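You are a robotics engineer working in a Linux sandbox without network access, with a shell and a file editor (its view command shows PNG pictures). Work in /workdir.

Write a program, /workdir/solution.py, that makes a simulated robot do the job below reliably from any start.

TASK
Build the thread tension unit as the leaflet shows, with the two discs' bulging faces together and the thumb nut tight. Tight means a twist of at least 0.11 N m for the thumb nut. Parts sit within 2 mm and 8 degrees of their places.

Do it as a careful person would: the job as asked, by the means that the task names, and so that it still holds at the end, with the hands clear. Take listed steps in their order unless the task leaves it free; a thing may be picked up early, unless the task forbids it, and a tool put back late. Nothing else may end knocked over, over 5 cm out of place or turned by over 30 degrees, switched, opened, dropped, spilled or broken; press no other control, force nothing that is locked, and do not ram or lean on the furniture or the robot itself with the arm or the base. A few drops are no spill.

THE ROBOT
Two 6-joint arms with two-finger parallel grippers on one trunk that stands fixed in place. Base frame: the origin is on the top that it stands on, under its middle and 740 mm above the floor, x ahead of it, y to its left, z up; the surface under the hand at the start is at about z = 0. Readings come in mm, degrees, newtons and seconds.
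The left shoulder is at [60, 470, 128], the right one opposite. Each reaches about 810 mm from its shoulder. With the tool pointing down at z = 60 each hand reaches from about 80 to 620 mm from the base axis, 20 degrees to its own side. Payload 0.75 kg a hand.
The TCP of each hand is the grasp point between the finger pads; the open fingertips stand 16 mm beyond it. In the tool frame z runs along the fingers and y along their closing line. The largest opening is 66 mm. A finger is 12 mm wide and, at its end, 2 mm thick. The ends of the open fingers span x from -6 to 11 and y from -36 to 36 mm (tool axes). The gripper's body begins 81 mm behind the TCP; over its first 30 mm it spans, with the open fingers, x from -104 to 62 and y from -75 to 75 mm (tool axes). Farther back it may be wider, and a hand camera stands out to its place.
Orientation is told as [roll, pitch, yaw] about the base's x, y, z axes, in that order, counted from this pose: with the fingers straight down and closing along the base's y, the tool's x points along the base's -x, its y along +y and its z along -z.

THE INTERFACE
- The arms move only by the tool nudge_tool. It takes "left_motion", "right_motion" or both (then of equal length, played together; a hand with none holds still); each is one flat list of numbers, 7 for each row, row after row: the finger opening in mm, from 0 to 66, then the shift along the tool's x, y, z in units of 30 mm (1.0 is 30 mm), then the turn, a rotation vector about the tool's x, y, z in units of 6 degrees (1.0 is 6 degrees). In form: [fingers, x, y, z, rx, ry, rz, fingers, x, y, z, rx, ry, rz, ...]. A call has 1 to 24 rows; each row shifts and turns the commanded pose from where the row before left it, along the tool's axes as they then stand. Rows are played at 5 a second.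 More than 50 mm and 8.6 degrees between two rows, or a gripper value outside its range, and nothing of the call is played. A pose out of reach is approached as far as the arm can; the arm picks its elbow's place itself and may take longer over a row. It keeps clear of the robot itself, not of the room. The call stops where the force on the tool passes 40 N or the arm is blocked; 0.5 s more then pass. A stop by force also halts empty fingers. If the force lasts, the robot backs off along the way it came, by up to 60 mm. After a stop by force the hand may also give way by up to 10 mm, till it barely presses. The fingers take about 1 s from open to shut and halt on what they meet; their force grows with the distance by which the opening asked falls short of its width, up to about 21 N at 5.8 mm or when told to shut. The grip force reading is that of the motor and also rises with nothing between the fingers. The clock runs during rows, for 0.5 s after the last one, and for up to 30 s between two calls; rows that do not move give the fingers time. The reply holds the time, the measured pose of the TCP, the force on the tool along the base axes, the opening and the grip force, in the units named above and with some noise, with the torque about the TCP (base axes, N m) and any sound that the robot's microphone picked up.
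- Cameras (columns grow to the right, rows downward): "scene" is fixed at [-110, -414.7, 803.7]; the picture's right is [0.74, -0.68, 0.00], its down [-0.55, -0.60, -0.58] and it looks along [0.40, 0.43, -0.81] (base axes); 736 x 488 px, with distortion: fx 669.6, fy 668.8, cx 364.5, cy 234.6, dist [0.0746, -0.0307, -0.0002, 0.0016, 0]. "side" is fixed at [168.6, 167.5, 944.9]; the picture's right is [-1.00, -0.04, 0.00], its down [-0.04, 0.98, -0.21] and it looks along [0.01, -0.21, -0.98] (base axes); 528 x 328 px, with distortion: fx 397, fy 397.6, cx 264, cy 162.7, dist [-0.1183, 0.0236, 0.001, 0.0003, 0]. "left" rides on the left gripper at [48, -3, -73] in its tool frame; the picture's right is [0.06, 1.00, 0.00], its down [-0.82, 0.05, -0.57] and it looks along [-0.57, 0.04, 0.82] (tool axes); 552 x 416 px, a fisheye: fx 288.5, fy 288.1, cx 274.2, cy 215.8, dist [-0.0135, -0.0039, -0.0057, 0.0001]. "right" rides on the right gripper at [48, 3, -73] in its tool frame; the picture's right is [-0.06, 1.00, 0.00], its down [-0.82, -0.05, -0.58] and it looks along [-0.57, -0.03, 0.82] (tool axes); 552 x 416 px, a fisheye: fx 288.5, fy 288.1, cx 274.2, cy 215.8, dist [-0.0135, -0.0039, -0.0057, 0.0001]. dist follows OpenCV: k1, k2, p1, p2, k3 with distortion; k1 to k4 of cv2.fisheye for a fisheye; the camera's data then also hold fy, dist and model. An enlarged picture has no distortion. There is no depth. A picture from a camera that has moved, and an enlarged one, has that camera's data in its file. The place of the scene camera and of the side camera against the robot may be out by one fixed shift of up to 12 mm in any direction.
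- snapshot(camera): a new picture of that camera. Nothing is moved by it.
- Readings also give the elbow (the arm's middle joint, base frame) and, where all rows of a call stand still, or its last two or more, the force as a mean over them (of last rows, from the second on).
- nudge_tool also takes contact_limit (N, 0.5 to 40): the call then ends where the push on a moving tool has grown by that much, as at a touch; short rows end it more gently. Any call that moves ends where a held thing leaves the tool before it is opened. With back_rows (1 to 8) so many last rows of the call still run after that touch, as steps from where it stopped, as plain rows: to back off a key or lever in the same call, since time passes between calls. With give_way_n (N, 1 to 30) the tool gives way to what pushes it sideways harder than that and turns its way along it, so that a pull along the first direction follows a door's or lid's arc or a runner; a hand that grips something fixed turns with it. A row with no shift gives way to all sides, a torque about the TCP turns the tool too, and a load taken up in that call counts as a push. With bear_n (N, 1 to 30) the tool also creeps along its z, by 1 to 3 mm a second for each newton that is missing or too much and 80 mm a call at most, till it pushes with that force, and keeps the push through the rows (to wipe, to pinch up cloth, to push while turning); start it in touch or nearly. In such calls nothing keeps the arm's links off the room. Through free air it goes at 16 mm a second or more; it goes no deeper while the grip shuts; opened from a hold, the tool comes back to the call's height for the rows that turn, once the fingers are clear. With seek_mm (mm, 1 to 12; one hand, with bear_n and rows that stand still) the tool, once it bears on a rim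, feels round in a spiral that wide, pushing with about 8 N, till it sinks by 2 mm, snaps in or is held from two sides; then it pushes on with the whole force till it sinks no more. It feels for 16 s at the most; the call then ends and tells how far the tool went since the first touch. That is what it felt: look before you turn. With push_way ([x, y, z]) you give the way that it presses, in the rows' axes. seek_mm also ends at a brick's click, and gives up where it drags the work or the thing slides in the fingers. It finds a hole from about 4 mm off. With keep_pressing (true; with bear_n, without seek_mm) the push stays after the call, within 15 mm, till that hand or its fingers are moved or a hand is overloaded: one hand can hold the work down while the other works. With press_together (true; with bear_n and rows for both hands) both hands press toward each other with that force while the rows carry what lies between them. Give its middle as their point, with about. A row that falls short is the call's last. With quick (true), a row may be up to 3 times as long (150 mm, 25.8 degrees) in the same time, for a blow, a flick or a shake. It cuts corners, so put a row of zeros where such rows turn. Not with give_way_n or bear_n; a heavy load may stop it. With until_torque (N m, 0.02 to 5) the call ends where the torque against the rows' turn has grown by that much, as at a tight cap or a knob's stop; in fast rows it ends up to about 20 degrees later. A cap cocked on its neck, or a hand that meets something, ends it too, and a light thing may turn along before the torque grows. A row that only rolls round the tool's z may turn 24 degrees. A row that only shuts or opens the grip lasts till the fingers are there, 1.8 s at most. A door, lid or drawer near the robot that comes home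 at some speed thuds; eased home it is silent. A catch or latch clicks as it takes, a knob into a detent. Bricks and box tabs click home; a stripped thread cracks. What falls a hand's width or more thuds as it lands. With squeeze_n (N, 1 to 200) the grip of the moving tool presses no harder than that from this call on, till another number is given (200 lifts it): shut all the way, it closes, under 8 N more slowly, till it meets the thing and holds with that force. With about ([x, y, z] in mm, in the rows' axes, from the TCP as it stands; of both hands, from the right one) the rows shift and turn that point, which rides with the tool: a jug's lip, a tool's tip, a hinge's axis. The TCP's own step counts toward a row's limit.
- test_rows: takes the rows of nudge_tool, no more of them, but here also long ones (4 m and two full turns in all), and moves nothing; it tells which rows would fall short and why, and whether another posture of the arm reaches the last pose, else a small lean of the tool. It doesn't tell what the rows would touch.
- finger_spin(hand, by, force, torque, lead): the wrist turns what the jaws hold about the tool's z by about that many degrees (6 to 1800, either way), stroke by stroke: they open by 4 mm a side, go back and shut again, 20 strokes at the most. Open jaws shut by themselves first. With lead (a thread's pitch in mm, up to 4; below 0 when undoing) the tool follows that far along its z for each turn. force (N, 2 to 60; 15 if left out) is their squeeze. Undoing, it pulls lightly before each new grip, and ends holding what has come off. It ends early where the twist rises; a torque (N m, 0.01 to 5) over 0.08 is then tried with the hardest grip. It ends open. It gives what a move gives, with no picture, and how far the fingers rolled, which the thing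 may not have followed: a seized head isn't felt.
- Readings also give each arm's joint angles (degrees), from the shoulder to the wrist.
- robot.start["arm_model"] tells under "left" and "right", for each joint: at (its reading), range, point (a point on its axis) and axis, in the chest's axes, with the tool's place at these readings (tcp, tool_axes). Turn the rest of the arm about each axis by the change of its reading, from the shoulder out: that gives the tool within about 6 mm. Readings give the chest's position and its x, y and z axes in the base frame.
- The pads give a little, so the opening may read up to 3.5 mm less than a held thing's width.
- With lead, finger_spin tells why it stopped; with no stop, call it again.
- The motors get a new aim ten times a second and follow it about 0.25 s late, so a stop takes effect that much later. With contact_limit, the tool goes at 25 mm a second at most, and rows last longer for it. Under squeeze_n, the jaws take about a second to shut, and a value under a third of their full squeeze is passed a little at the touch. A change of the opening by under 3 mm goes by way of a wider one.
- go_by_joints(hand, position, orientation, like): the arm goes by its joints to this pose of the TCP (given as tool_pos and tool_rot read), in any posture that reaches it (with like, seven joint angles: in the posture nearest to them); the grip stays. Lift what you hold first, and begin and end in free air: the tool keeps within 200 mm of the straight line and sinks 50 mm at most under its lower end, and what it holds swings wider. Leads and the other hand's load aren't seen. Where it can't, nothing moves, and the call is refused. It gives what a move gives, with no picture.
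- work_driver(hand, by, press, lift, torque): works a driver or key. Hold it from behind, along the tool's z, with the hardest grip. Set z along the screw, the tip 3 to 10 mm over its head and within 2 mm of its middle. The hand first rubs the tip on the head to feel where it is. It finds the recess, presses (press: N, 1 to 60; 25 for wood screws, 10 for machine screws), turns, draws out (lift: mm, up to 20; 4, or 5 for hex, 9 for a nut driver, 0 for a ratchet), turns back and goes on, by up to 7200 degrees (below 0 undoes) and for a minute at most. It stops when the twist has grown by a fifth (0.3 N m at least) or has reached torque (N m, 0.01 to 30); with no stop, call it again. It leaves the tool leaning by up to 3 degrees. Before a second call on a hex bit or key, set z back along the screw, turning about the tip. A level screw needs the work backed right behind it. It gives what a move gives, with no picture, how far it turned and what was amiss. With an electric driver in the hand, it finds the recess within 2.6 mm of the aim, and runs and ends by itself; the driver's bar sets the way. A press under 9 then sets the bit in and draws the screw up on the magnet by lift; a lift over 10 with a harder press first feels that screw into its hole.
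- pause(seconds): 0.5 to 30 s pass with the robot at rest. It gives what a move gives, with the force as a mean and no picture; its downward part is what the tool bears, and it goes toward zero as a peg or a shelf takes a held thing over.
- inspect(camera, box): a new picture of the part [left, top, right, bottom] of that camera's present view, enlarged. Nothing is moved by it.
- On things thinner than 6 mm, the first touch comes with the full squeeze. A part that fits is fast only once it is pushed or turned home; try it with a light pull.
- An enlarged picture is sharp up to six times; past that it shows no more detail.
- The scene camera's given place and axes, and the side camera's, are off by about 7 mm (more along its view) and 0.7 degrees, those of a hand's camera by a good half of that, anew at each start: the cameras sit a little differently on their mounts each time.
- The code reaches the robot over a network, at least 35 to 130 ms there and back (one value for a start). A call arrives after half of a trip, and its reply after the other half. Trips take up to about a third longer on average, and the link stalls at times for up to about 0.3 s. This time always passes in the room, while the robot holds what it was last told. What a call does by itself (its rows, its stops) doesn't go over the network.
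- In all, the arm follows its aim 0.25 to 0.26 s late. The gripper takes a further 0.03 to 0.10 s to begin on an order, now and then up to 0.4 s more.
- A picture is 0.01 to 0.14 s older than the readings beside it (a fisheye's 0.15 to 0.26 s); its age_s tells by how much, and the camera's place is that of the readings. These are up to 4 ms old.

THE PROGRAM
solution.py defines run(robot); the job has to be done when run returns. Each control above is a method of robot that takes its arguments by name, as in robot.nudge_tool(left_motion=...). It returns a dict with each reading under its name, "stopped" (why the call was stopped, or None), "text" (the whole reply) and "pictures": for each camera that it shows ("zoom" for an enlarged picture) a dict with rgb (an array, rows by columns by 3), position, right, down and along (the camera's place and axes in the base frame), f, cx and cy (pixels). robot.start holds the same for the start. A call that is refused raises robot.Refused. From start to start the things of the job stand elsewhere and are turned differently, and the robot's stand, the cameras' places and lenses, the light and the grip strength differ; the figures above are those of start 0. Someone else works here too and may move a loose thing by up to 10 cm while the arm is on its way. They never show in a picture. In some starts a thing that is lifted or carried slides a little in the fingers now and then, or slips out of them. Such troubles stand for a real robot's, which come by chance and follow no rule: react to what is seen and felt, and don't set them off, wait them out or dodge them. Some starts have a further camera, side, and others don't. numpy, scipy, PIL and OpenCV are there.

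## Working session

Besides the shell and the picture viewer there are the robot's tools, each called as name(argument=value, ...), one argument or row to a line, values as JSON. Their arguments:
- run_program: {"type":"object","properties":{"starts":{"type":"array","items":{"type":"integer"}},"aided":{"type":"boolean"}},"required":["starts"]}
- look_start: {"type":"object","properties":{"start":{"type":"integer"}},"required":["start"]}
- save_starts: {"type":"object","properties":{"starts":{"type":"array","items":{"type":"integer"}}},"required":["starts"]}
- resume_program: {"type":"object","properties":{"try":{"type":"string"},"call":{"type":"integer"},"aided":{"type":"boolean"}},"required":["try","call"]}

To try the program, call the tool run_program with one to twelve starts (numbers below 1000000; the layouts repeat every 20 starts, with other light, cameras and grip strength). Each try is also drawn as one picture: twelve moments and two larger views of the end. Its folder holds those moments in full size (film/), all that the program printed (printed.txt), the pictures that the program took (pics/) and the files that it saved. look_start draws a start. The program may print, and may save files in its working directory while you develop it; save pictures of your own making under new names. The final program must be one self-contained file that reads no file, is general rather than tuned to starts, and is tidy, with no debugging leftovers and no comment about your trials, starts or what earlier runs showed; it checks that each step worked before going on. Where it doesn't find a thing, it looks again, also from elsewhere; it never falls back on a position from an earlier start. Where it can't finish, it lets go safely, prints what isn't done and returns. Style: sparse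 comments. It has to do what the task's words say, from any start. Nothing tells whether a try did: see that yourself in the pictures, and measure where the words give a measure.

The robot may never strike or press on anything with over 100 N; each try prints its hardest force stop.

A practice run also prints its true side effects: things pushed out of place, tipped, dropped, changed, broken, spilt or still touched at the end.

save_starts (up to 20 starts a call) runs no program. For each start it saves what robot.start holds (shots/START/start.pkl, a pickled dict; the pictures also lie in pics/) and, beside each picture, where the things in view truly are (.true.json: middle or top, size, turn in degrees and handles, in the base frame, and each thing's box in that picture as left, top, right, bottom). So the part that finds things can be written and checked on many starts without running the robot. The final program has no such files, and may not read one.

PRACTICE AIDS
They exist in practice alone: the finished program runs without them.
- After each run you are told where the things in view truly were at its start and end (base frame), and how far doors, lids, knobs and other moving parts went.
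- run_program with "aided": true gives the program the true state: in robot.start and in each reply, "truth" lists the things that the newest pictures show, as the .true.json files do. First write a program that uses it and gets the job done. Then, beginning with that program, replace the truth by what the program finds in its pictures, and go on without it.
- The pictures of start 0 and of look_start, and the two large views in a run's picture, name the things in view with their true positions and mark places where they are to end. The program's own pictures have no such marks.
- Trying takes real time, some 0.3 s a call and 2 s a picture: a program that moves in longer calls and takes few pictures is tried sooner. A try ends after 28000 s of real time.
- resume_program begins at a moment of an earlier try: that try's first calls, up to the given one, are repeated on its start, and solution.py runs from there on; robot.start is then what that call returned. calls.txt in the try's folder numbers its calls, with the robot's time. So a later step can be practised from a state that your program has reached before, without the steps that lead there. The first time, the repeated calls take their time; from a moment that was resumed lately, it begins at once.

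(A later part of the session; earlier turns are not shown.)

View /workdir/v/scene0.png

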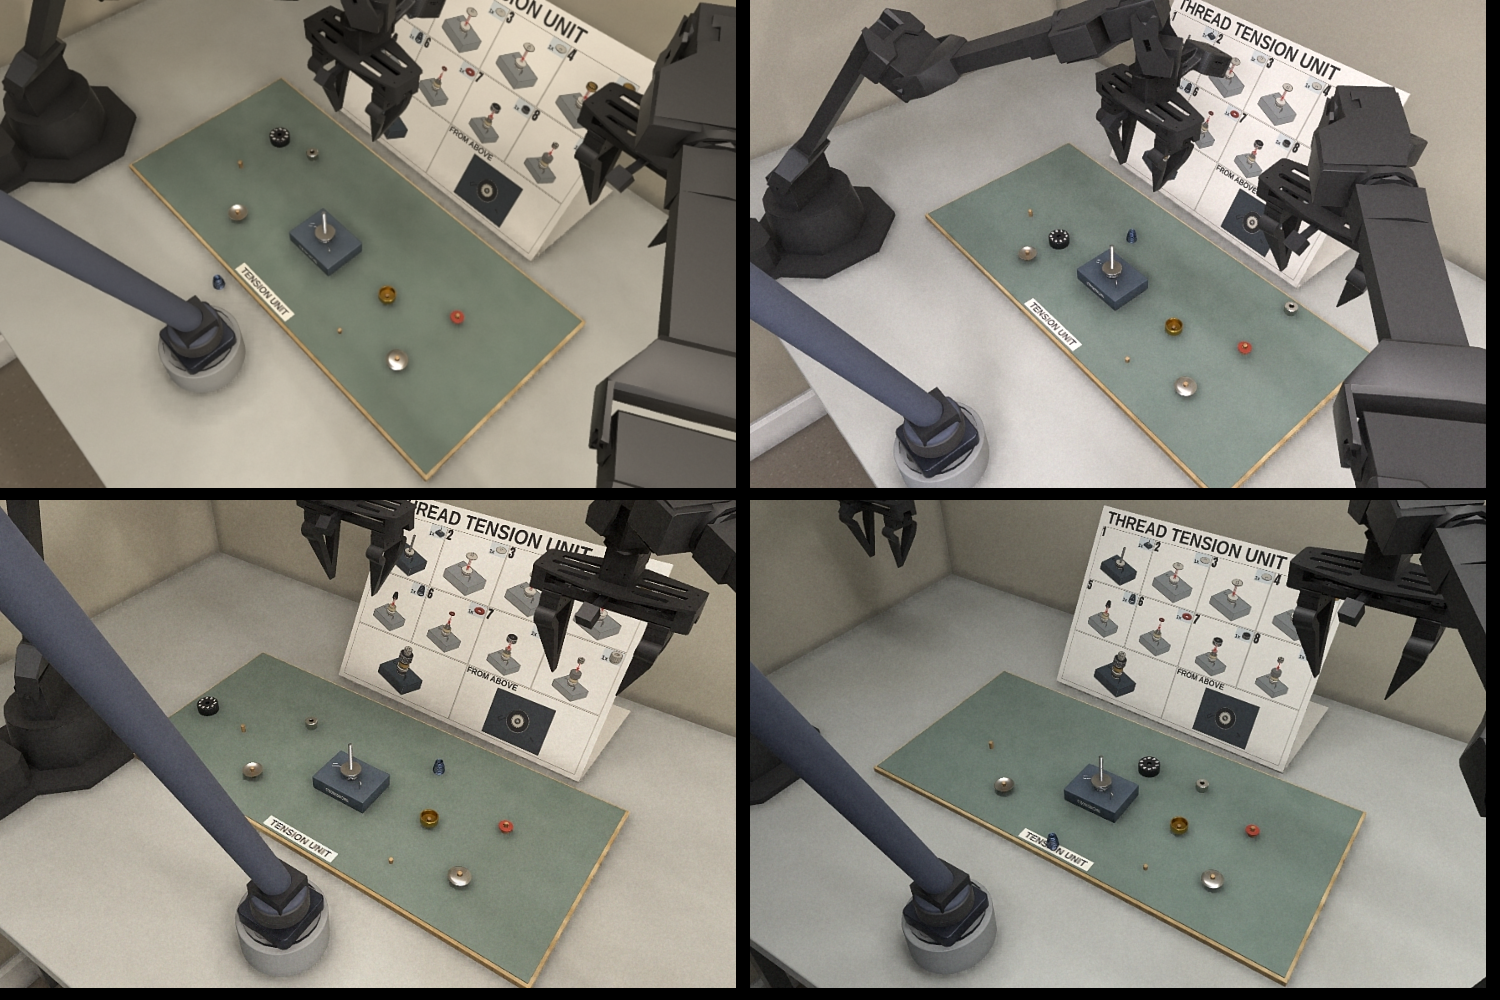

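View /workdir/v/scene4.png

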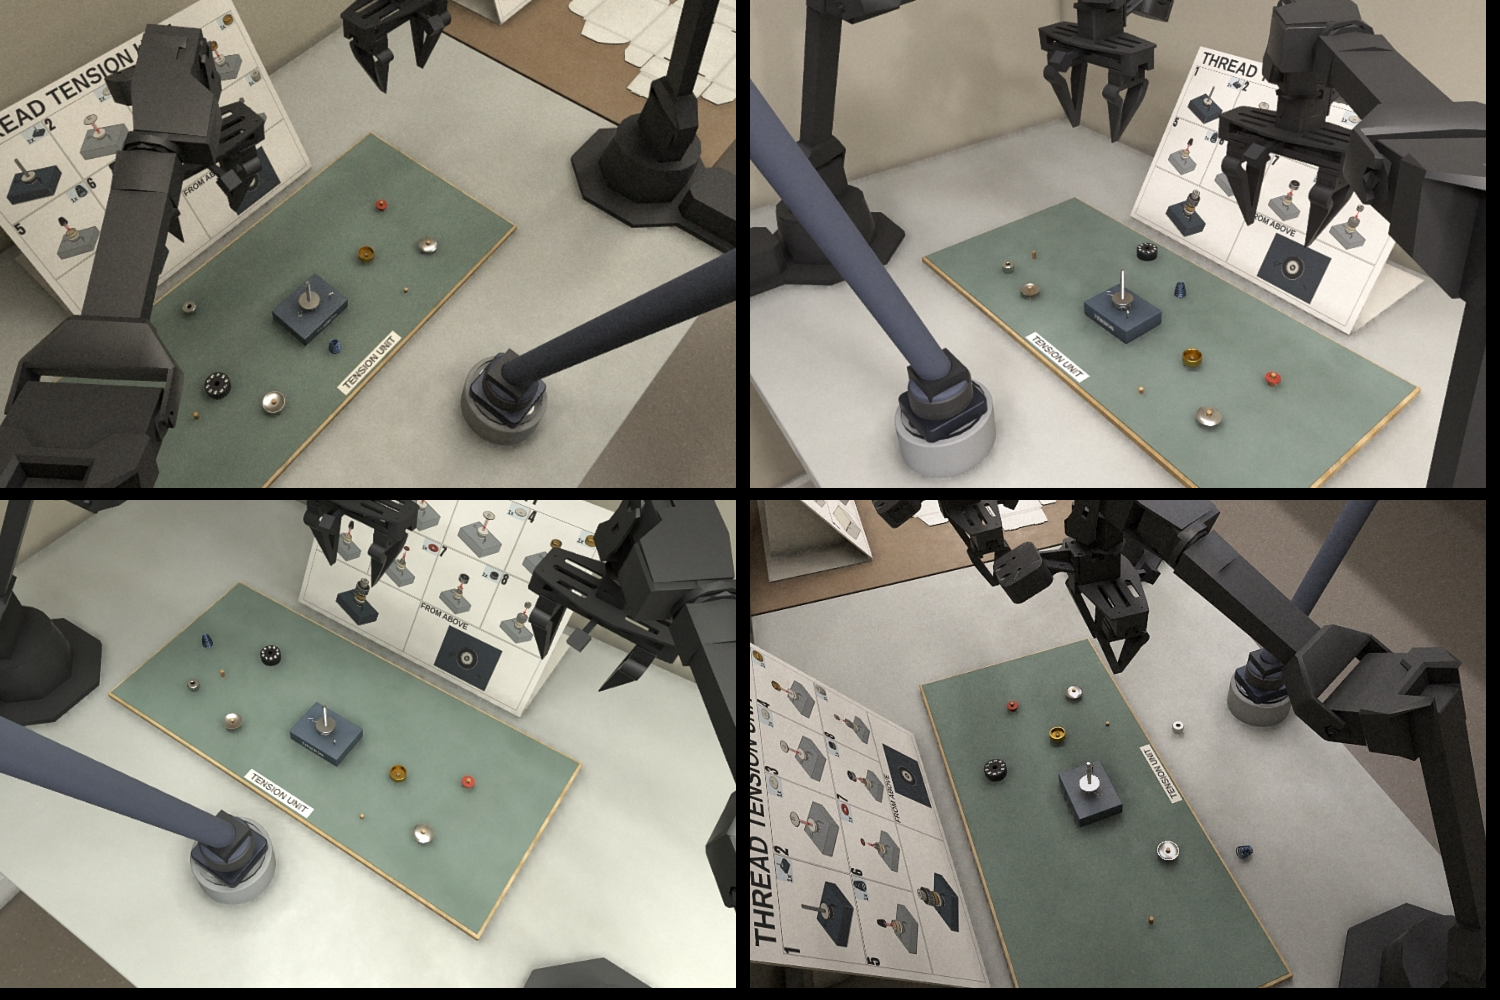

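View /workdir/v/scene16.png

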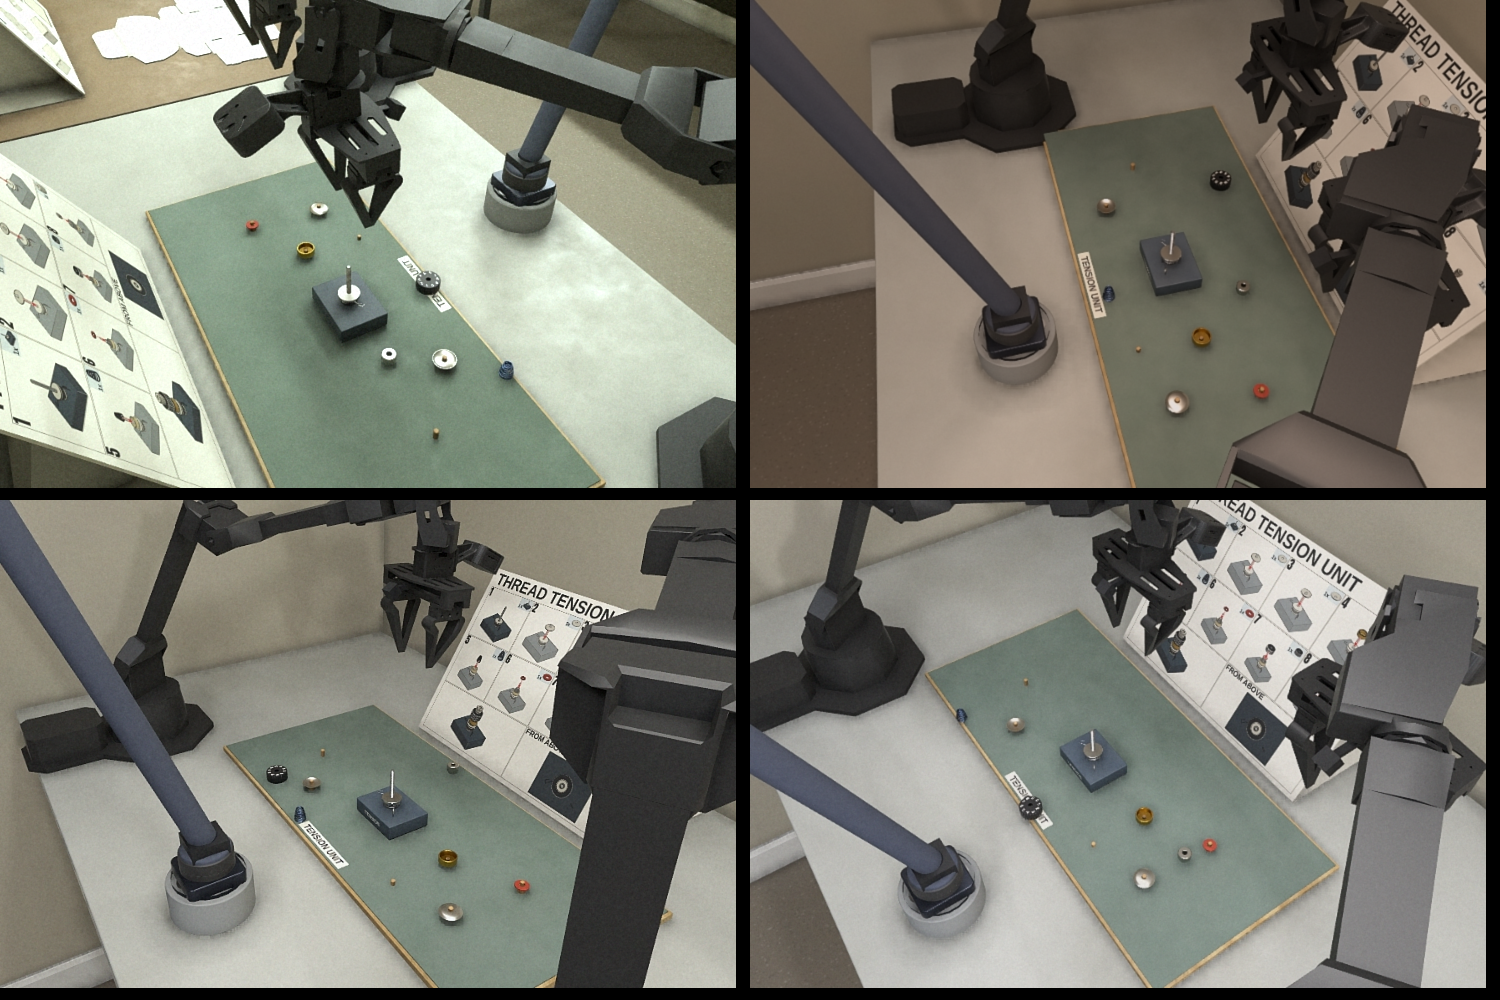

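```bash
cd /workdir; cat > solution.py <<'EOF'
import numpy as np
def run(robot):
    r=robot.inspect(camera="scene", box=[300,0,600,290])
    print(r['text']); print({k:v for k,v in r['pictures']['zoom'].items() if k!='rgb'}, r['pictures']['zoom']['rgb'].shape, list(r['pictures']))
    for box in ([335,25,455,125],[420,40,540,140],[320,85,440,185],[420,115,560,225],[310,140,430,230],[420,185,540,275],[300,240,400,325],[400,305,530,400],[230,265,290,305]):
        r=robot.inspect(camera="scene", box=box)
        print({k:v for k,v in r['pictures']['zoom'].items() if k!='rgb'}, r['pictures']['zoom']['rgb'].shape, r.get('t'))
    r=robot.snapshot(camera="left")
    print(r.keys(), r['text'])
    print(dir(robot))
EOF
```

```text
(no output)
```

run_program(
  starts=[3],
)

```text
start 3: the program ran to its end; ended at 1 s after 11 calls; force stops 0; side effects: none; picture: runs/002_start3/film.png
truly, at the start (base frame, mm): tension disc middle [220.0, -225.0, 21.0], turned -90.0 degrees; tension disc middle [210.0, 95.0, 21.0], turned -90.0 degrees; spring cup middle [275.0, -150.0, 21.0], turned -90.0 degrees; beehive spring middle [164.0, -23.0, 20.0], turned 127.0 degrees; stop washer middle [320.0, -235.0, 20.0], turned -90.0 degrees; numbered dial middle [355.0, -58.0, 18.0], turned -131.0 degrees; thumb nut middle [361.0, -141.0, 18.0], turned -52.0 degrees; tension stud holder middle [270.0, -30.0, 51.0], turned -90.0 degrees; tension unit job board middle [295.0, -30.0, 13.0], turned -90.0 degrees
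truly, at the end (base frame, mm): tension disc middle [220.0, -225.0, 21.0], turned -90.0 degrees; tension disc middle [210.0, 95.0, 21.0], turned -90.0 degrees; spring cup middle [275.0, -150.0, 21.0], turned -90.0 degrees; beehive spring middle [164.0, -23.0, 20.0], turned 127.0 degrees; stop washer middle [320.0, -235.0, 20.0], turned -90.0 degrees; numbered dial middle [355.0, -58.0, 18.0], turned -131.0 degrees; thumb nut middle [361.0, -141.0, 18.0], turned -52.0 degrees; tension stud holder middle [270.0, -30.0, 51.0], turned -90.0 degrees; tension unit job board middle [295.0, -30.0, 13.0], turned -90.0 degrees
 array([ 0.5256, -0.8507,  0.    ]), 'down': array([-0.547 , -0.3379, -0.7659]), 'along': array([ 0.6516,  0.4026, -0.6429]), 'f': 3274.4, 'cx': -192.5, 'cy': 946.2, 'age_s': 0.071} (486, 736, 3) None
{'position': array([-284.9, -400.2,  697.5]), 'right': array([ 0.5256, -0.8507,  0.    ]), 'down': array([-0.547 , -0.3379, -0.7659]), 'along': array([ 0.6516,  0.4026, -0.6429]), 'f': 3271.6, 'cx': 292.5, 'cy': 728.7, 'age_s': 0.088} (486, 736, 3) None
{'position': array([-284.9, -400.2,  697.5]), 'right': array([ 0.5256, -0.8507,  0.    ]), 'down': array([-0.547 , -0.3379, -0.7659]), 'along': array([ 0.6516,  0.4026, -0.6429]), 'f': 2963.8, 'cx': -183.9, 'cy': 528.4, 'age_s': 0.071} (486, 736, 3) None
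{'position': array([-284.9, -400.2,  697.5]), 'right': array([ 0.5256, -0.8507,  0.    ]), 'down': array([-0.547 , -0.3379, -0.7659]), 'along': array([ 0.6516,  0.4026, -0.6429]), 'f': 3620.3, 'cx': 338.4, 'cy': 511.1, 'age_s': 0.078} (486, 736, 3) None
{'position': array([-284.9, -400.2,  697.5]), 'right': array([ 0.5256, -0.8507,  0.    ]), 'down': array([-0.547 , -0.3379, -0.7659]), 'along': array([ 0.6516,  0.4026, -0.6429]), 'f': 3617.0, 'cx': -252.9, 'cy': 267.9, 'age_s': 0.095} (486, 736, 3) None
{'position': array([-284.9, -400.2,  697.5]), 'right': array([ 0.5256, -0.8507,  0.    ]), 'down': array([-0.547 , -0.3379, -0.7659]), 'along': array([ 0.6516,  0.4026, -0.6429]), 'f': 3833.5, 'cx': 450.7, 'cy': -31.1, 'age_s': 0.079} (486, 736, 3) None
{'position': array([-284.9, -400.2,  697.5]), 'right': array([ 0.5256, -0.8507,  0.    ]), 'down': array([-0.547 , -0.3379, -0.7659]), 'along': array([ 0.6516,  0.4026, -0.6429]), 'f': 3438.6, 'cx': -144.8, 'cy': -360.2, 'age_s': 0.095} (486, 736, 3) None
{'position': array([-284.9, -400.2,  697.5]), 'right': array([ 0.5256, -0.8507,  0.    ]), 'down': array([-0.547 , -0.3379, -0.7659]), 'along': array([ 0.6516,  0.4026, -0.6429]), 'f': 8138.2, 'cx': 1636.1, 'cy': -369.0, 'age_s': 0.102} (486, 736, 3) None
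dict_keys(['stopped', 'text', 'taken', 'pictures']) taken
['Refused', '__class__', '__delattr__', '__dict__', '__dir__', '__doc__', '__eq__', '__firstlineno__', '__format__', '__ge__', '__getattr__', '__getattribute__', '__getstate__', '__gt__', '__hash__', '__init__', '__init_subclass__', '__le__', '__lt__', '__module__', '__ne__', '__new__', '__reduce__', '__reduce_ex__', '__repr__', '__setattr__', '__sizeof__', '__static_attributes__', '__str__', '__subclasshook__', '__weakref__', '_answer', '_n', 'start']
```

```bash
cd /workdir; ls -R runs/002_start3; cat runs/002_start3/calls.txt; head -c 1500 runs/002_start3/printed.txt; python3 -c "
from PIL import Image
import glob
fs=sorted(glob.glob('runs/002_start3/pics/*zoom*.png'))
print(fs)
for k,sel in enumerate([fs[1:5],fs[5:9]]):
    W=Image.new('RGB',(1480,980))
    for i,f in enumerate(sel):
        W.paste(Image.open(f),((i%2)*740,(i//2)*490))
    W.save(f'v/z{k}.png')
"
```

```text
runs/002_start3:
calls.txt
film
film.png
pics
printed.txt
solution.py

runs/002_start3/film:
00_0s.png
01_0s.png
02_0s.png
03_0s.png
04_0s.png
05_0s.png
06_1s.png
07_1s.png
08_1s.png
09_1s.png
10_1s.png
11_1s.png

runs/002_start3/pics:
000_left.json
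000_left.png
000_right.json
000_right.png
000_scene.json
000_scene.png
000_side.json
000_side.png
001_zoom.json
001_zoom.png
002_zoom.json
002_zoom.png
003_zoom.json
003_zoom.png
004_zoom.json
004_zoom.png
005_zoom.json
005_zoom.png
006_zoom.json
006_zoom.png
007_zoom.json
007_zoom.png
008_zoom.json
008_zoom.png
009_zoom.json
009_zoom.png
010_zoom.json
010_zoom.png
011_left.json
011_left.png
1 0.1 s inspect
2 0.1 s inspect
3 0.1 s inspect
4 0.2 s inspect
5 0.2 s inspect
6 0.3 s inspect
7 0.3 s inspect
8 0.4 s inspect
9 0.4 s inspect
10 0.5 s inspect
11 0.5 s snapshot
1.69 times; it has an f, cx and cy of its own
{'position': array([-284.9, -400.2,  697.5]), 'right': array([ 0.5256, -0.8507,  0.    ]), 'down': array([-0.547 , -0.3379, -0.7659]), 'along': array([ 0.6516,  0.4026, -0.6429]), 'f': 1130.0, 'cx': 225.7, 'cy': 392.7, 'age_s': 0.07} (486, 736, 3) ['zoom']
{'position': array([-284.9, -400.2,  697.5]), 'right': array([ 0.5256, -0.8507,  0.    ]), 'down': array([-0.547 , -0.3379, -0.7659]), 'along': array([ 0.6516,  0.4026, -0.6429]), 'f': 3288.2, 'cx': 218.9, 'cy': 1023.0, 'age_s': 0.087} (486, 736, 3) None
{'position': array([-284.9, -400.2,  697.5]), 'right': array([ 0.5256, -0.8507,  0.    ]), 'down': array([-0.547 , -0.3379, -0.7659]), 'along': array([ 0.6516,  0.4026, -0.6429]), 'f': 3274.4, 'cx': -192.5, 'cy': 946.2, 'age_s': 0.071} (486, 736, 3) None
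{'position': array([-284.9, -400.2,  697.5]), 'right': array([ 0.5256, -0.8507,  0.    ]), 'down': array([-0.547 , -0.3379, -0.7659]), 'along': array([ 0.6516,  0.4026, -0.6429]), 'f': 3271.6, 'cx': 292.5, 'cy': 728.7, 'age_s': 0.088} (486, 736, 3) None
{'position': array([-284.9, -400.2,  697.5]), 'right': array([ 0.5256, -0.8507,  0.    ]), 'down': array([-0.547 , -0.3379, -0.7659]), 'along': array([ 0.6516,  0.4026, -0.6429]), 'f': 2963.8, 'cx': -183.9, 'cy': 528.4, 'age_s': 0.071} (486, 736, 3) None
{'position': array([-284.9, -400.2,  697.5]), 'right': array([ 0.5256, -0.8507,  0.    ]), 'down': array([-0.547 , -0.3379, -0.7659]), 'along': array([ 0.6516,  0.4026, -0.6429])['runs/002_start3/pics/001_zoom.png', 'runs/002_start3/pics/002_zoom.png', 'runs/002_start3/pics/003_zoom.png', 'runs/002_start3/pics/004_zoom.png', 'runs/002_start3/pics/005_zoom.png', 'runs/002_start3/pics/006_zoom.png', 'runs/002_start3/pics/007_zoom.png', 'runs/002_start3/pics/008_zoom.png', 'runs/002_start3/pics/009_zoom.png', 'runs/002_start3/pics/010_zoom.png']
```

View /workdir/v/z0.png

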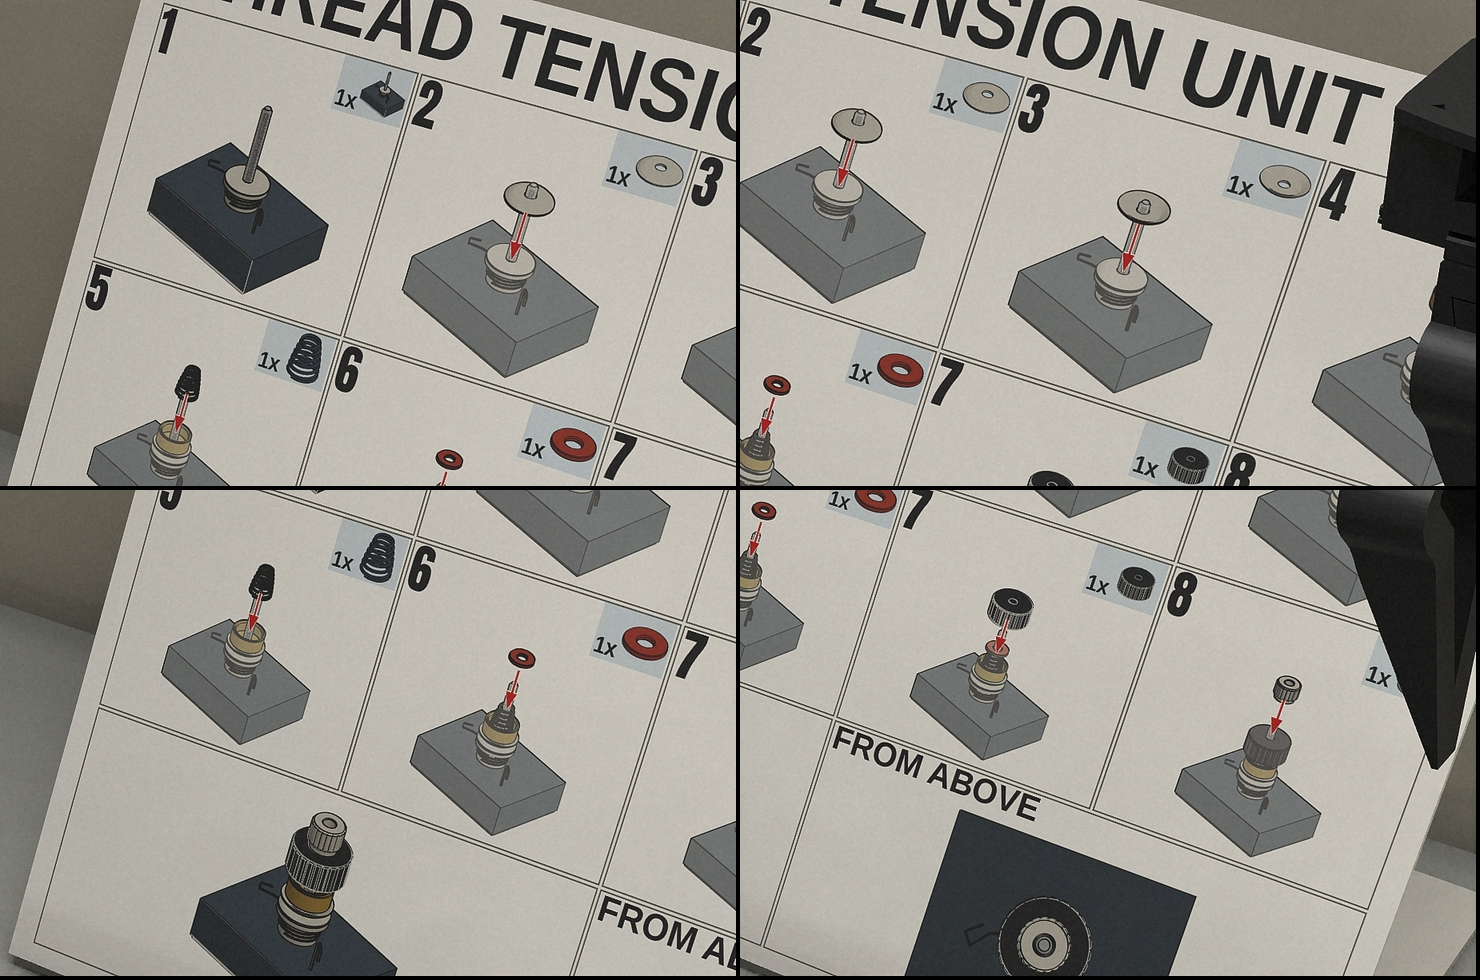

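View /workdir/v/z1.png

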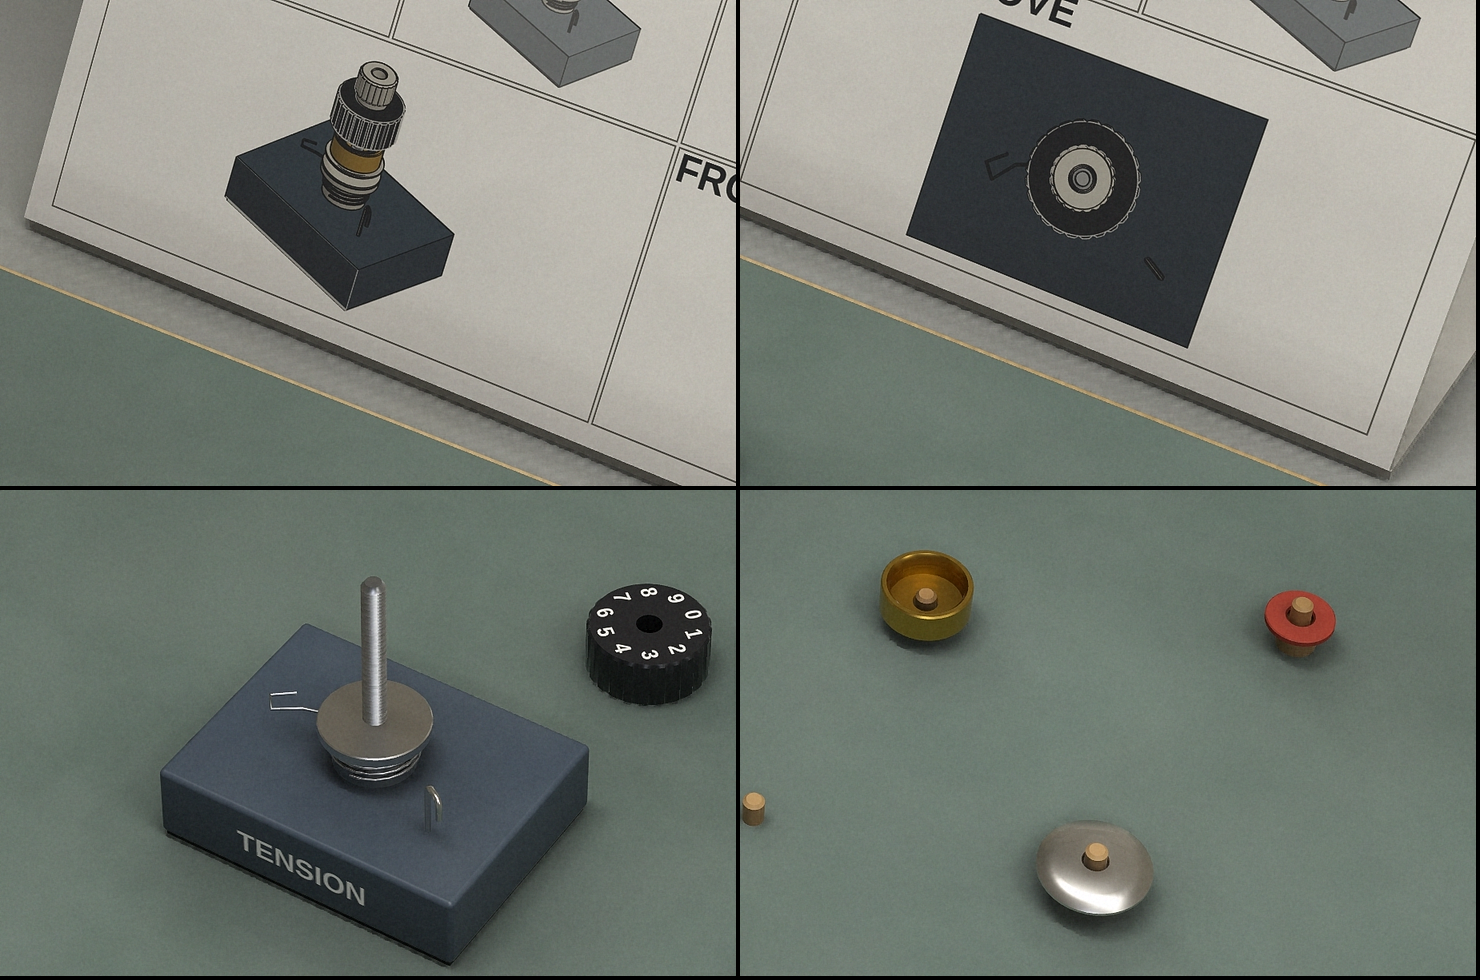

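```bash
cd /workdir; mkdir -p dev; cat > dev/base0.py <<'EOF'
import numpy as np, pickle
from scipy.spatial.transform import Rotation as Rot
np.set_printoptions(precision=2, suppress=True, linewidth=200)
R0=np.diag([-1.,1.,-1.])
def rpy2R(r): return Rot.from_euler('xyz',r,degrees=True).as_matrix()@R0
def R2rpy(R): return Rot.from_matrix(R@R0.T).as_euler('xyz',degrees=True)
class Arm:
    def __init__(s,robot,side):
        s.robot=robot; s.side=side; s.take(robot.start); s.cp=s.p.copy(); s.cR=s.R.copy(); s.g=66.
    def take(s,r):
        s.r=r; s.p=np.array(r[s.side+'_tool_pos']); s.R=rpy2R(r[s.side+'_tool_rot']); s.q=np.array(r[s.side+'_joint angles']); s.F=np.array(r[s.side+'_wrist_force']); s.op=r[s.side+'_opening']
    def go(s,p,R=None,g=None,step=25,hold=1,quiet=False,**kw):
        p=np.array(p,float); R=s.cR if R is None else R
        if g is not None: s.g=g
        rv=Rot.from_matrix(s.cR.T@R).as_rotvec()
        n=max(1,int(np.ceil(max(np.linalg.norm(p-s.cp)/step,np.degrees(np.linalg.norm(rv))/7))))
        rows=[];Rc=s.cR
        for i in range(n):
            rows.append([s.g,*(Rc.T@(p-s.cp)/n/30),*(np.degrees(rv)/n/6)]); Rc=Rc@Rot.from_rotvec(rv/n).as_matrix()
        rows+= [[s.g,0,0,0,0,0,0]]*hold
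        for k in range(0,len(rows),24):
            r=s.robot.nudge_tool(**{s.side+'_motion':[float(x) for row in rows[k:k+24] for x in row]},**kw)
        s.cp=p; s.cR=R; s.take(r)
        if not quiet: print(s.side,'t',r['t'],'cmd',p,R2rpy(R),'err',s.p-p,np.degrees(Rot.from_matrix(s.R@R.T).as_rotvec()),'F',s.F,'op',s.op,r['stopped'],list(r['pictures']))
        return r
EOF
cat dev/base0.py > solution.py; cat >> solution.py <<'EOF'
import os
def run(robot):
    print(os.getcwd(), os.path.exists('/workdir/dev/base0.py'))
    A=Arm(robot,'right')
    r=A.go([250,-200,150],R0)
    print(r['text']); print(r.keys())
    for k in range(2): A.go(A.cp)
    for d in ([1,0,0],[0,1,0],[0,0,1]):
        for sgn in (1,-1):
            for k in range(6):
                A.go(A.cp+sgn*np.array(d)*1.5)
    A.go([220,-225,70])
    robot.snapshot(camera='right')
    robot.inspect(camera='right',box=[176,60,376,260])
    A.go([220,-225,70],g=28,hold=6)
    robot.snapshot(camera='right')
    A.go([220,-225,70],g=0,hold=6)
    robot.snapshot(camera='right')
    robot.inspect(camera='right',box=[226,110,326,210])
    robot.inspect(camera='scene',box=[400,280,560,420])
    A.go([361,-141,70],g=40)
    robot.snapshot(camera='right')
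    robot.inspect(camera='right',box=[206,30,346,170])
    A.go([270,-30,130],g=40)
    robot.snapshot(camera='right')
    robot.inspect(camera='right',box=[176,20,376,220])
    A.go([190,-23,70],g=40)
    robot.snapshot(camera='right')
    robot.inspect(camera='right',box=[206,0,346,140])
    A.go([230,95,70],g=40)
    robot.snapshot(camera='right')
    robot.inspect(camera='right',box=[206,0,346,140])
EOF
```

```text
(no output)
```

run_program(
  starts=[3],
)

```text
start 3: the program ran to its end; ended at 53 s after 60 calls; force stops 0; side effects: none; picture: runs/003_start3/film.png
truly, at the start (base frame, mm): tension disc middle [220.0, -225.0, 21.0], turned -90.0 degrees; tension disc middle [210.0, 95.0, 21.0], turned -90.0 degrees; spring cup middle [275.0, -150.0, 21.0], turned -90.0 degrees; beehive spring middle [164.0, -23.0, 20.0], turned 127.0 degrees; stop washer middle [320.0, -235.0, 20.0], turned -90.0 degrees; numbered dial middle [355.0, -58.0, 18.0], turned -131.0 degrees; thumb nut middle [361.0, -141.0, 18.0], turned -52.0 degrees; tension stud holder middle [270.0, -30.0, 51.0], turned -90.0 degrees; tension unit job board middle [295.0, -30.0, 13.0], turned -90.0 degrees
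truly, at the end (base frame, mm): tension disc middle [220.0, -225.0, 21.0], turned -90.0 degrees; tension disc middle [210.0, 95.0, 21.0], turned -90.0 degrees; spring cup middle [275.0, -150.0, 21.0], turned -90.0 degrees; beehive spring middle [164.0, -23.0, 20.0], turned 127.0 degrees; stop washer middle [320.0, -235.0, 20.0], turned -90.0 degrees; numbered dial middle [355.0, -58.0, 18.0], turned -131.0 degrees; thumb nut middle [361.0, -141.0, 18.0], turned -52.0 degrees; tension stud holder middle [270.0, -30.0, 51.0], turned -90.0 degrees; tension unit job board middle [295.0, -30.0, 13.0], turned -90.0 degrees; tension unit leaflet middle [564.0, -16.0, 133.0], turned -91.0 degrees
-198.5  150. ] [0. 0. 0.] err [ 0.6  1.7 -2.9] [-0.5 -0.1 -0.2] F [4.7 7.5 0.5] op 66.0 None []
right t 26.9 cmd [ 250. -200.  150.] [0. 0. 0.] err [ 0.4  1.9 -3.3] [-0.6  0.  -0.2] F [4.8 7.9 1. ] op 66.0 None []
right t 27.9 cmd [ 250.  -200.   151.5] [0. 0. 0.] err [ 0.4  1.8 -4.6] [-0.6  0.  -0.2] F [ 3.2  3.8 -2.1] op 66.0 None []
right t 28.8 cmd [ 250. -200.  153.] [0. 0. 0.] err [ 0.1  0.8 -5.2] [-0.7  0.  -0.2] F [ 1.8  3.4 -2.4] op 66.0 None []
right t 29.8 cmd [ 250.  -200.   154.5] [0. 0. 0.] err [-0.4  0.  -6.3] [-0.9  0.2 -0.2] F [ 2.2  1.7 -4. ] op 66.0 None []
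right t 30.7 cmd [ 250. -200.  156.] [0. 0. 0.] err [-1.1 -0.7 -7.3] [-1.   0.3 -0.2] F [ 0.4  2.  -4.6] op 66.0 None []
right t 31.6 cmd [ 250.  -200.   157.5] [0. 0. 0.] err [-0.6 -0.9 -7.3] [-1.1  0.3 -0.2] F [ 0.5  0.  -5.3] op 66.0 None []
right t 32.6 cmd [ 250. -200.  159.] [0. 0. 0.] err [-1.  -0.9 -6.6] [-1.   0.2 -0.2] F [ 0.7  0.1 -5.1] op 66.0 None []
right t 33.5 cmd [ 250.  -200.   157.5] [0. 0. 0.] err [-0.9 -0.8 -4.9] [-0.9  0.2 -0.2] F [ 2.9  2.  -2.7] op 66.0 None []
right t 34.4 cmd [ 250. -200.  156.] [0. 0. 0.] err [-0.2 -0.2 -3.5] [-0.8  0.1 -0.2] F [ 2.6  3.  -0.5] op 66.0 None []
right t 35.4 cmd [ 250.  -200.   154.5] [0. 0. 0.] err [ 0.6  0.8 -2. ] [-0.5 -0.1 -0.2] F [3.2 4.8 0.9] op 66.0 None []
right t 36.3 cmd [ 250. -200.  153.] [0. 0. 0.] err [ 0.8  1.2 -0.7] [-0.3 -0.2 -0.2] F [3.3 5.5 2.2] op 66.0 None []
right t 37.2 cmd [ 250.  -200.   151.5] [0. 0. 0.] err [0.9 1.7 0.5] [-0.2 -0.3 -0.2] F [3.2 4.3 2.3] op 66.0 None []
right t 38.2 cmd [ 250. -200.  150.] [0. 0. 0.] err [ 0.7  0.8 -0.3] [-0.2 -0.3 -0.2] F [2.  1.8 1.6] op 66.0 None []
right t 39.7 cmd [ 220. -225.   70.] [0. 0. 0.] err [2.  0.4 0.6] [-0.2 -0.3 -0.2] F [3.  4.6 0.9] op 66.0 None []
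right t 42.2 cmd [ 220. -225.   70.] [0. 0. 0.] err [1.5 0.4 0.4] [-0.1 -0.2  0.3] F [-0.2 -0.1 -1.4] op 28.1 None []
right t 44.5 cmd [ 220. -225.   70.] [0. 0. 0.] err [1.6 0.6 0.3] [ 0.  -0.2  0.3] F [2.  2.8 0.1] op 0.0 None []
right t 46.8 cmd [ 361. -141.   70.] [0. 0. 0.] err [-0.2 -1.4 -0.6] [-0.2  0.  -0.2] F [-6.7 -6.5 -1.4] op 40.0 None []
right t 49.0 cmd [270. -30. 130.] [0. 0. 0.] err [ 0.1 -1.5 -0.7] [-0.3 -0.1 -0. ] F [ -5.2 -11.1  -2.7] op 40.0 None []
right t 50.9 cmd [190. -23.  70.] [0. 0. 0.] err [  1.3  -0.9 -10.5] [-1.3  0.1 -0.1] F [ 3.9 12.  -1.6] op 40.0 None []
right t 52.5 cmd [230.  95.  70.] [0. 0. 0.] err [-1.5 -4.  -4.8] [-0.7 -0.1 -0.2] F [ -3.9 -11.1  -1.1] op 40.0 None []
```

```bash
cd /workdir; head -48 runs/003_start3/printed.txt | cut -c1-230; ls runs/003_start3/pics | grep png | tr '\n' ' '; cat > dev/mont.py <<'EOF'
import sys
from PIL import Image, ImageDraw
def mont(fs,out,cols=3,w=None):
    ims=[Image.open(f).convert('RGB') for f in fs]
    if w: ims=[im.resize((w,int(im.height*w/im.width)),Image.LANCZOS) for im in ims]
    cw=max(i.width for i in ims); ch=max(i.height for i in ims); rows=(len(ims)+cols-1)//cols
    W=Image.new('RGB',(cw*cols,ch*rows))
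    for i,im in enumerate(ims):
        W.paste(im,((i%cols)*cw,(i//cols)*ch)); ImageDraw.Draw(W).text(((i%cols)*cw+3,(i//cols)*ch+3),fs[i].split('/')[-1],fill=(255,255,0))
    W.save(out)
if __name__=='__main__':
    mont(sys.argv[4:],sys.argv[1],int(sys.argv[2]),int(sys.argv[3]))
EOF
python3 dev/mont.py v/a.png 4 480 $(ls runs/003_start3/pics/*.png | grep -v /000)
```

```text
/workdir/runs/003_start3 True
right t 2.5 cmd [ 250. -200.  150.] [0. 0. 0.] err [0.6 1.6 3.5] [ 0.4 -0.6 -0.1] F [1.  0.5 2.9] op 66.0 None []
t: 2.5
left_tool_pos: [395.4, 469.8, 203.5]
left_tool_rot: [0.2, 0.7, -0.3]
left_wrist_force: [2.1, 0.4, 2.4]
left_torque: [-0.04, 0.23, -0.04]
left_opening: 66.0
left_grip_force: 0.0
left_joint angles: [0.1, -3.8, 0.0, 99.2, -0.2, 85.4, -0.2]
left_elbow: [99.0, 469.9, 431.0]
right_tool_pos: [250.6, -198.4, 153.5]
right_tool_rot: [0.4, -0.6, -0.1]
right_wrist_force: [1.0, 0.5, 2.9]
right_torque: [-0.12, 0.17, -0.04]
right_opening: 66.0
right_grip_force: 0.0
right_joint angles: [55.1, -3.7, 0.0, 108.8, -0.2, 74.3, 55.2]
right_elbow: [82.8, -437.0, 430.8]
right joints allow a turn about the tool's z of: [120.0, -230.0]
chest position: [0.1, 0.2, 128.0]
chest axes: [[1.0, 0.0, 0.0], [0.0, 1.0, 0.0], [0.0, 0.0, 1.0]]
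dict_keys(['stopped', 'text', 't', 'left_tool_pos', 'left_tool_rot', 'left_wrist_force', 'left_torque', 'left_opening', 'left_grip_force', 'left_joint angles', 'left_elbow', 'right_tool_pos', 'right_tool_rot', 'right_wrist_force',
right t 3.5 cmd [ 250. -200.  150.] [0. 0. 0.] err [0.6 1.5 3.2] [ 0.3 -0.6 -0.1] F [1.8 0.2 3.4] op 66.0 None []
right t 4.4 cmd [ 250. -200.  150.] [0. 0. 0.] err [0.5 1.4 3. ] [ 0.3 -0.6 -0.1] F [0.4 0.8 3.1] op 66.0 None []
right t 5.4 cmd [ 251.5 -200.   150. ] [0. 0. 0.] err [-0.7  1.2  2.3] [ 0.2 -0.5 -0.1] F [-0.3 -0.8  1.6] op 66.0 None []
right t 6.3 cmd [ 253. -200.  150.] [0. 0. 0.] err [-1.5  0.7  1.3] [ 0.1 -0.4 -0.2] F [-2.1 -2.2  0.6] op 66.0 None []
right t 7.2 cmd [ 254.5 -200.   150. ] [0. 0. 0.] err [-1.4 -0.3  0.7] [-0.  -0.3 -0.1] F [-3.6 -3.6 -0.5] op 66.0 None []
right t 8.2 cmd [ 256. -200.  150.] [0. 0. 0.] err [-1.5 -0.9 -0.4] [-0.2 -0.2 -0.1] F [-4.7 -4.3 -1.7] op 66.0 None []
right t 9.1 cmd [ 257.5 -200.   150. ] [0. 0. 0.] err [-1.7 -1.6 -0.6] [-0.2 -0.2 -0.2] F [-4.4 -4.7 -1.6] op 66.0 None []
right t 10.1 cmd [ 259. -200.  150.] [0. 0. 0.] err [-2.  -1.4 -1.3] [-0.3 -0.2 -0.2] F [-4.4 -3.7 -1.3] op 66.0 None []
right t 11.0 cmd [ 257.5 -200.   150. ] [0. 0. 0.] err [-0.4 -1.3 -1.2] [-0.2 -0.2 -0.2] F [-1.1 -2.7 -1.4] op 66.0 None []
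right t 11.9 cmd [ 256. -200.  150.] [0. 0. 0.] err [ 0.7 -0.9 -1.1] [-0.2 -0.2 -0.1] F [-0.9 -1.  -1. ] op 66.0 None []
right t 12.9 cmd [ 254.5 -200.   150. ] [0. 0. 0.] err [ 1.5 -0.1 -0.8] [-0.2 -0.2 -0.1] F [ 1.   0.5 -0.6] op 66.0 None []
right t 13.8 cmd [ 253. -200.  150.] [0. 0. 0.] err [ 1.8  0.5 -0.9] [-0.2 -0.2 -0.1] F [2.7 2.5 0.3] op 66.0 None []
right t 14.7 cmd [ 251.5 -200.   150. ] [0. 0. 0.] err [ 2.5  1.1 -0.9] [-0.2 -0.2 -0.1] F [3.9 5.6 1.7] op 66.0 None []
right t 15.7 cmd [ 250. -200.  150.] [0. 0. 0.] err [ 1.8  1.2 -2. ] [-0.4 -0.1 -0.1] F [6.5 6.1 1.6] op 66.0 None []
right t 16.6 cmd [ 250.  -198.5  150. ] [0. 0. 0.] err [ 1.7 -0.3 -2.1] [-0.4 -0.1 -0.1] F [ 2.8  3.5 -0.3] op 66.0 None []
right t 17.6 cmd [ 250. -197.  150.] [0. 0. 0.] err [ 0.7 -1.1 -1.9] [-0.4 -0.1 -0.2] F [ 0.4 -0.1  0. ] op 66.0 None []
right t 18.5 cmd [ 250.  -195.5  150. ] [0. 0. 0.] err [ 0.  -1.8 -1.9] [-0.4 -0.1 -0.2] F [-1.3 -2.8 -1.4] op 66.0 None []
right t 19.4 cmd [ 250. -194.  150.] [0. 0. 0.] err [-0.2 -2.8 -1.6] [-0.3 -0.2 -0.2] F [-2.2 -5.9 -1.7] op 66.0 None []
right t 20.4 cmd [ 250.  -192.5  150. ] [0. 0. 0.] err [-0.8 -2.5 -1.1] [-0.2 -0.3 -0.1] F [-4.  -6.5 -2.7] op 66.0 None []
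right t 21.3 cmd [ 250. -191.  150.] [0. 0. 0.] err [-0.4 -2.4 -1.3] [-0.2 -0.3 -0.1] F [-4.3 -5.8 -2.7] op 66.0 None []
right t 22.2 cmd [ 250.  -192.5  150. ] [0. 0. 0.] err [-0.3 -0.7 -1.1] [-0.2 -0.3 -0.1] F [-1.9 -2.5 -1.1] op 66.0 None []
right t 23.2 cmd [ 250. -194.  150.] [0. 0. 0.] err [-0.3  0.8 -1.1] [-0.2 -0.3 -0.1] F [-0.5  0.3 -0.7] op 66.0 None []
right t 24.1 cmd [ 250.  -195.5  150. ] [0. 0. 0.] err [ 0.6  1.8 -1.3] [-0.2 -0.3 -0.2] F [2.7 4.9 0.8] op 66.0 None []
right t 25.1 cmd [ 250. -197.  150.] [0. 0. 0.] err [ 0.8  2.4 -1.7] [-0.3 -0.2 -0.2] F [3.3 6.2 1. ] op 66.0 None []
right t 26.0 cmd [ 250.  -198.5  150. ] [0. 0. 0.] err [ 0.6  1.7 -2.9] [-0.5 -0.1 -0.2] F [4.7 7.5 0.5] op 66.0 None []
000_left.png 000_right.png 000_scene.png 000_side.png 048_right.png 049_zoom.png 051_right.png 053_right.png 054_zoom.png 055_zoom.png 058_right.png 059_zoom.png 061_right.png 062_zoom.png 064_right.png 065_zoom.png 068_right.png 069_zoom.png 
```

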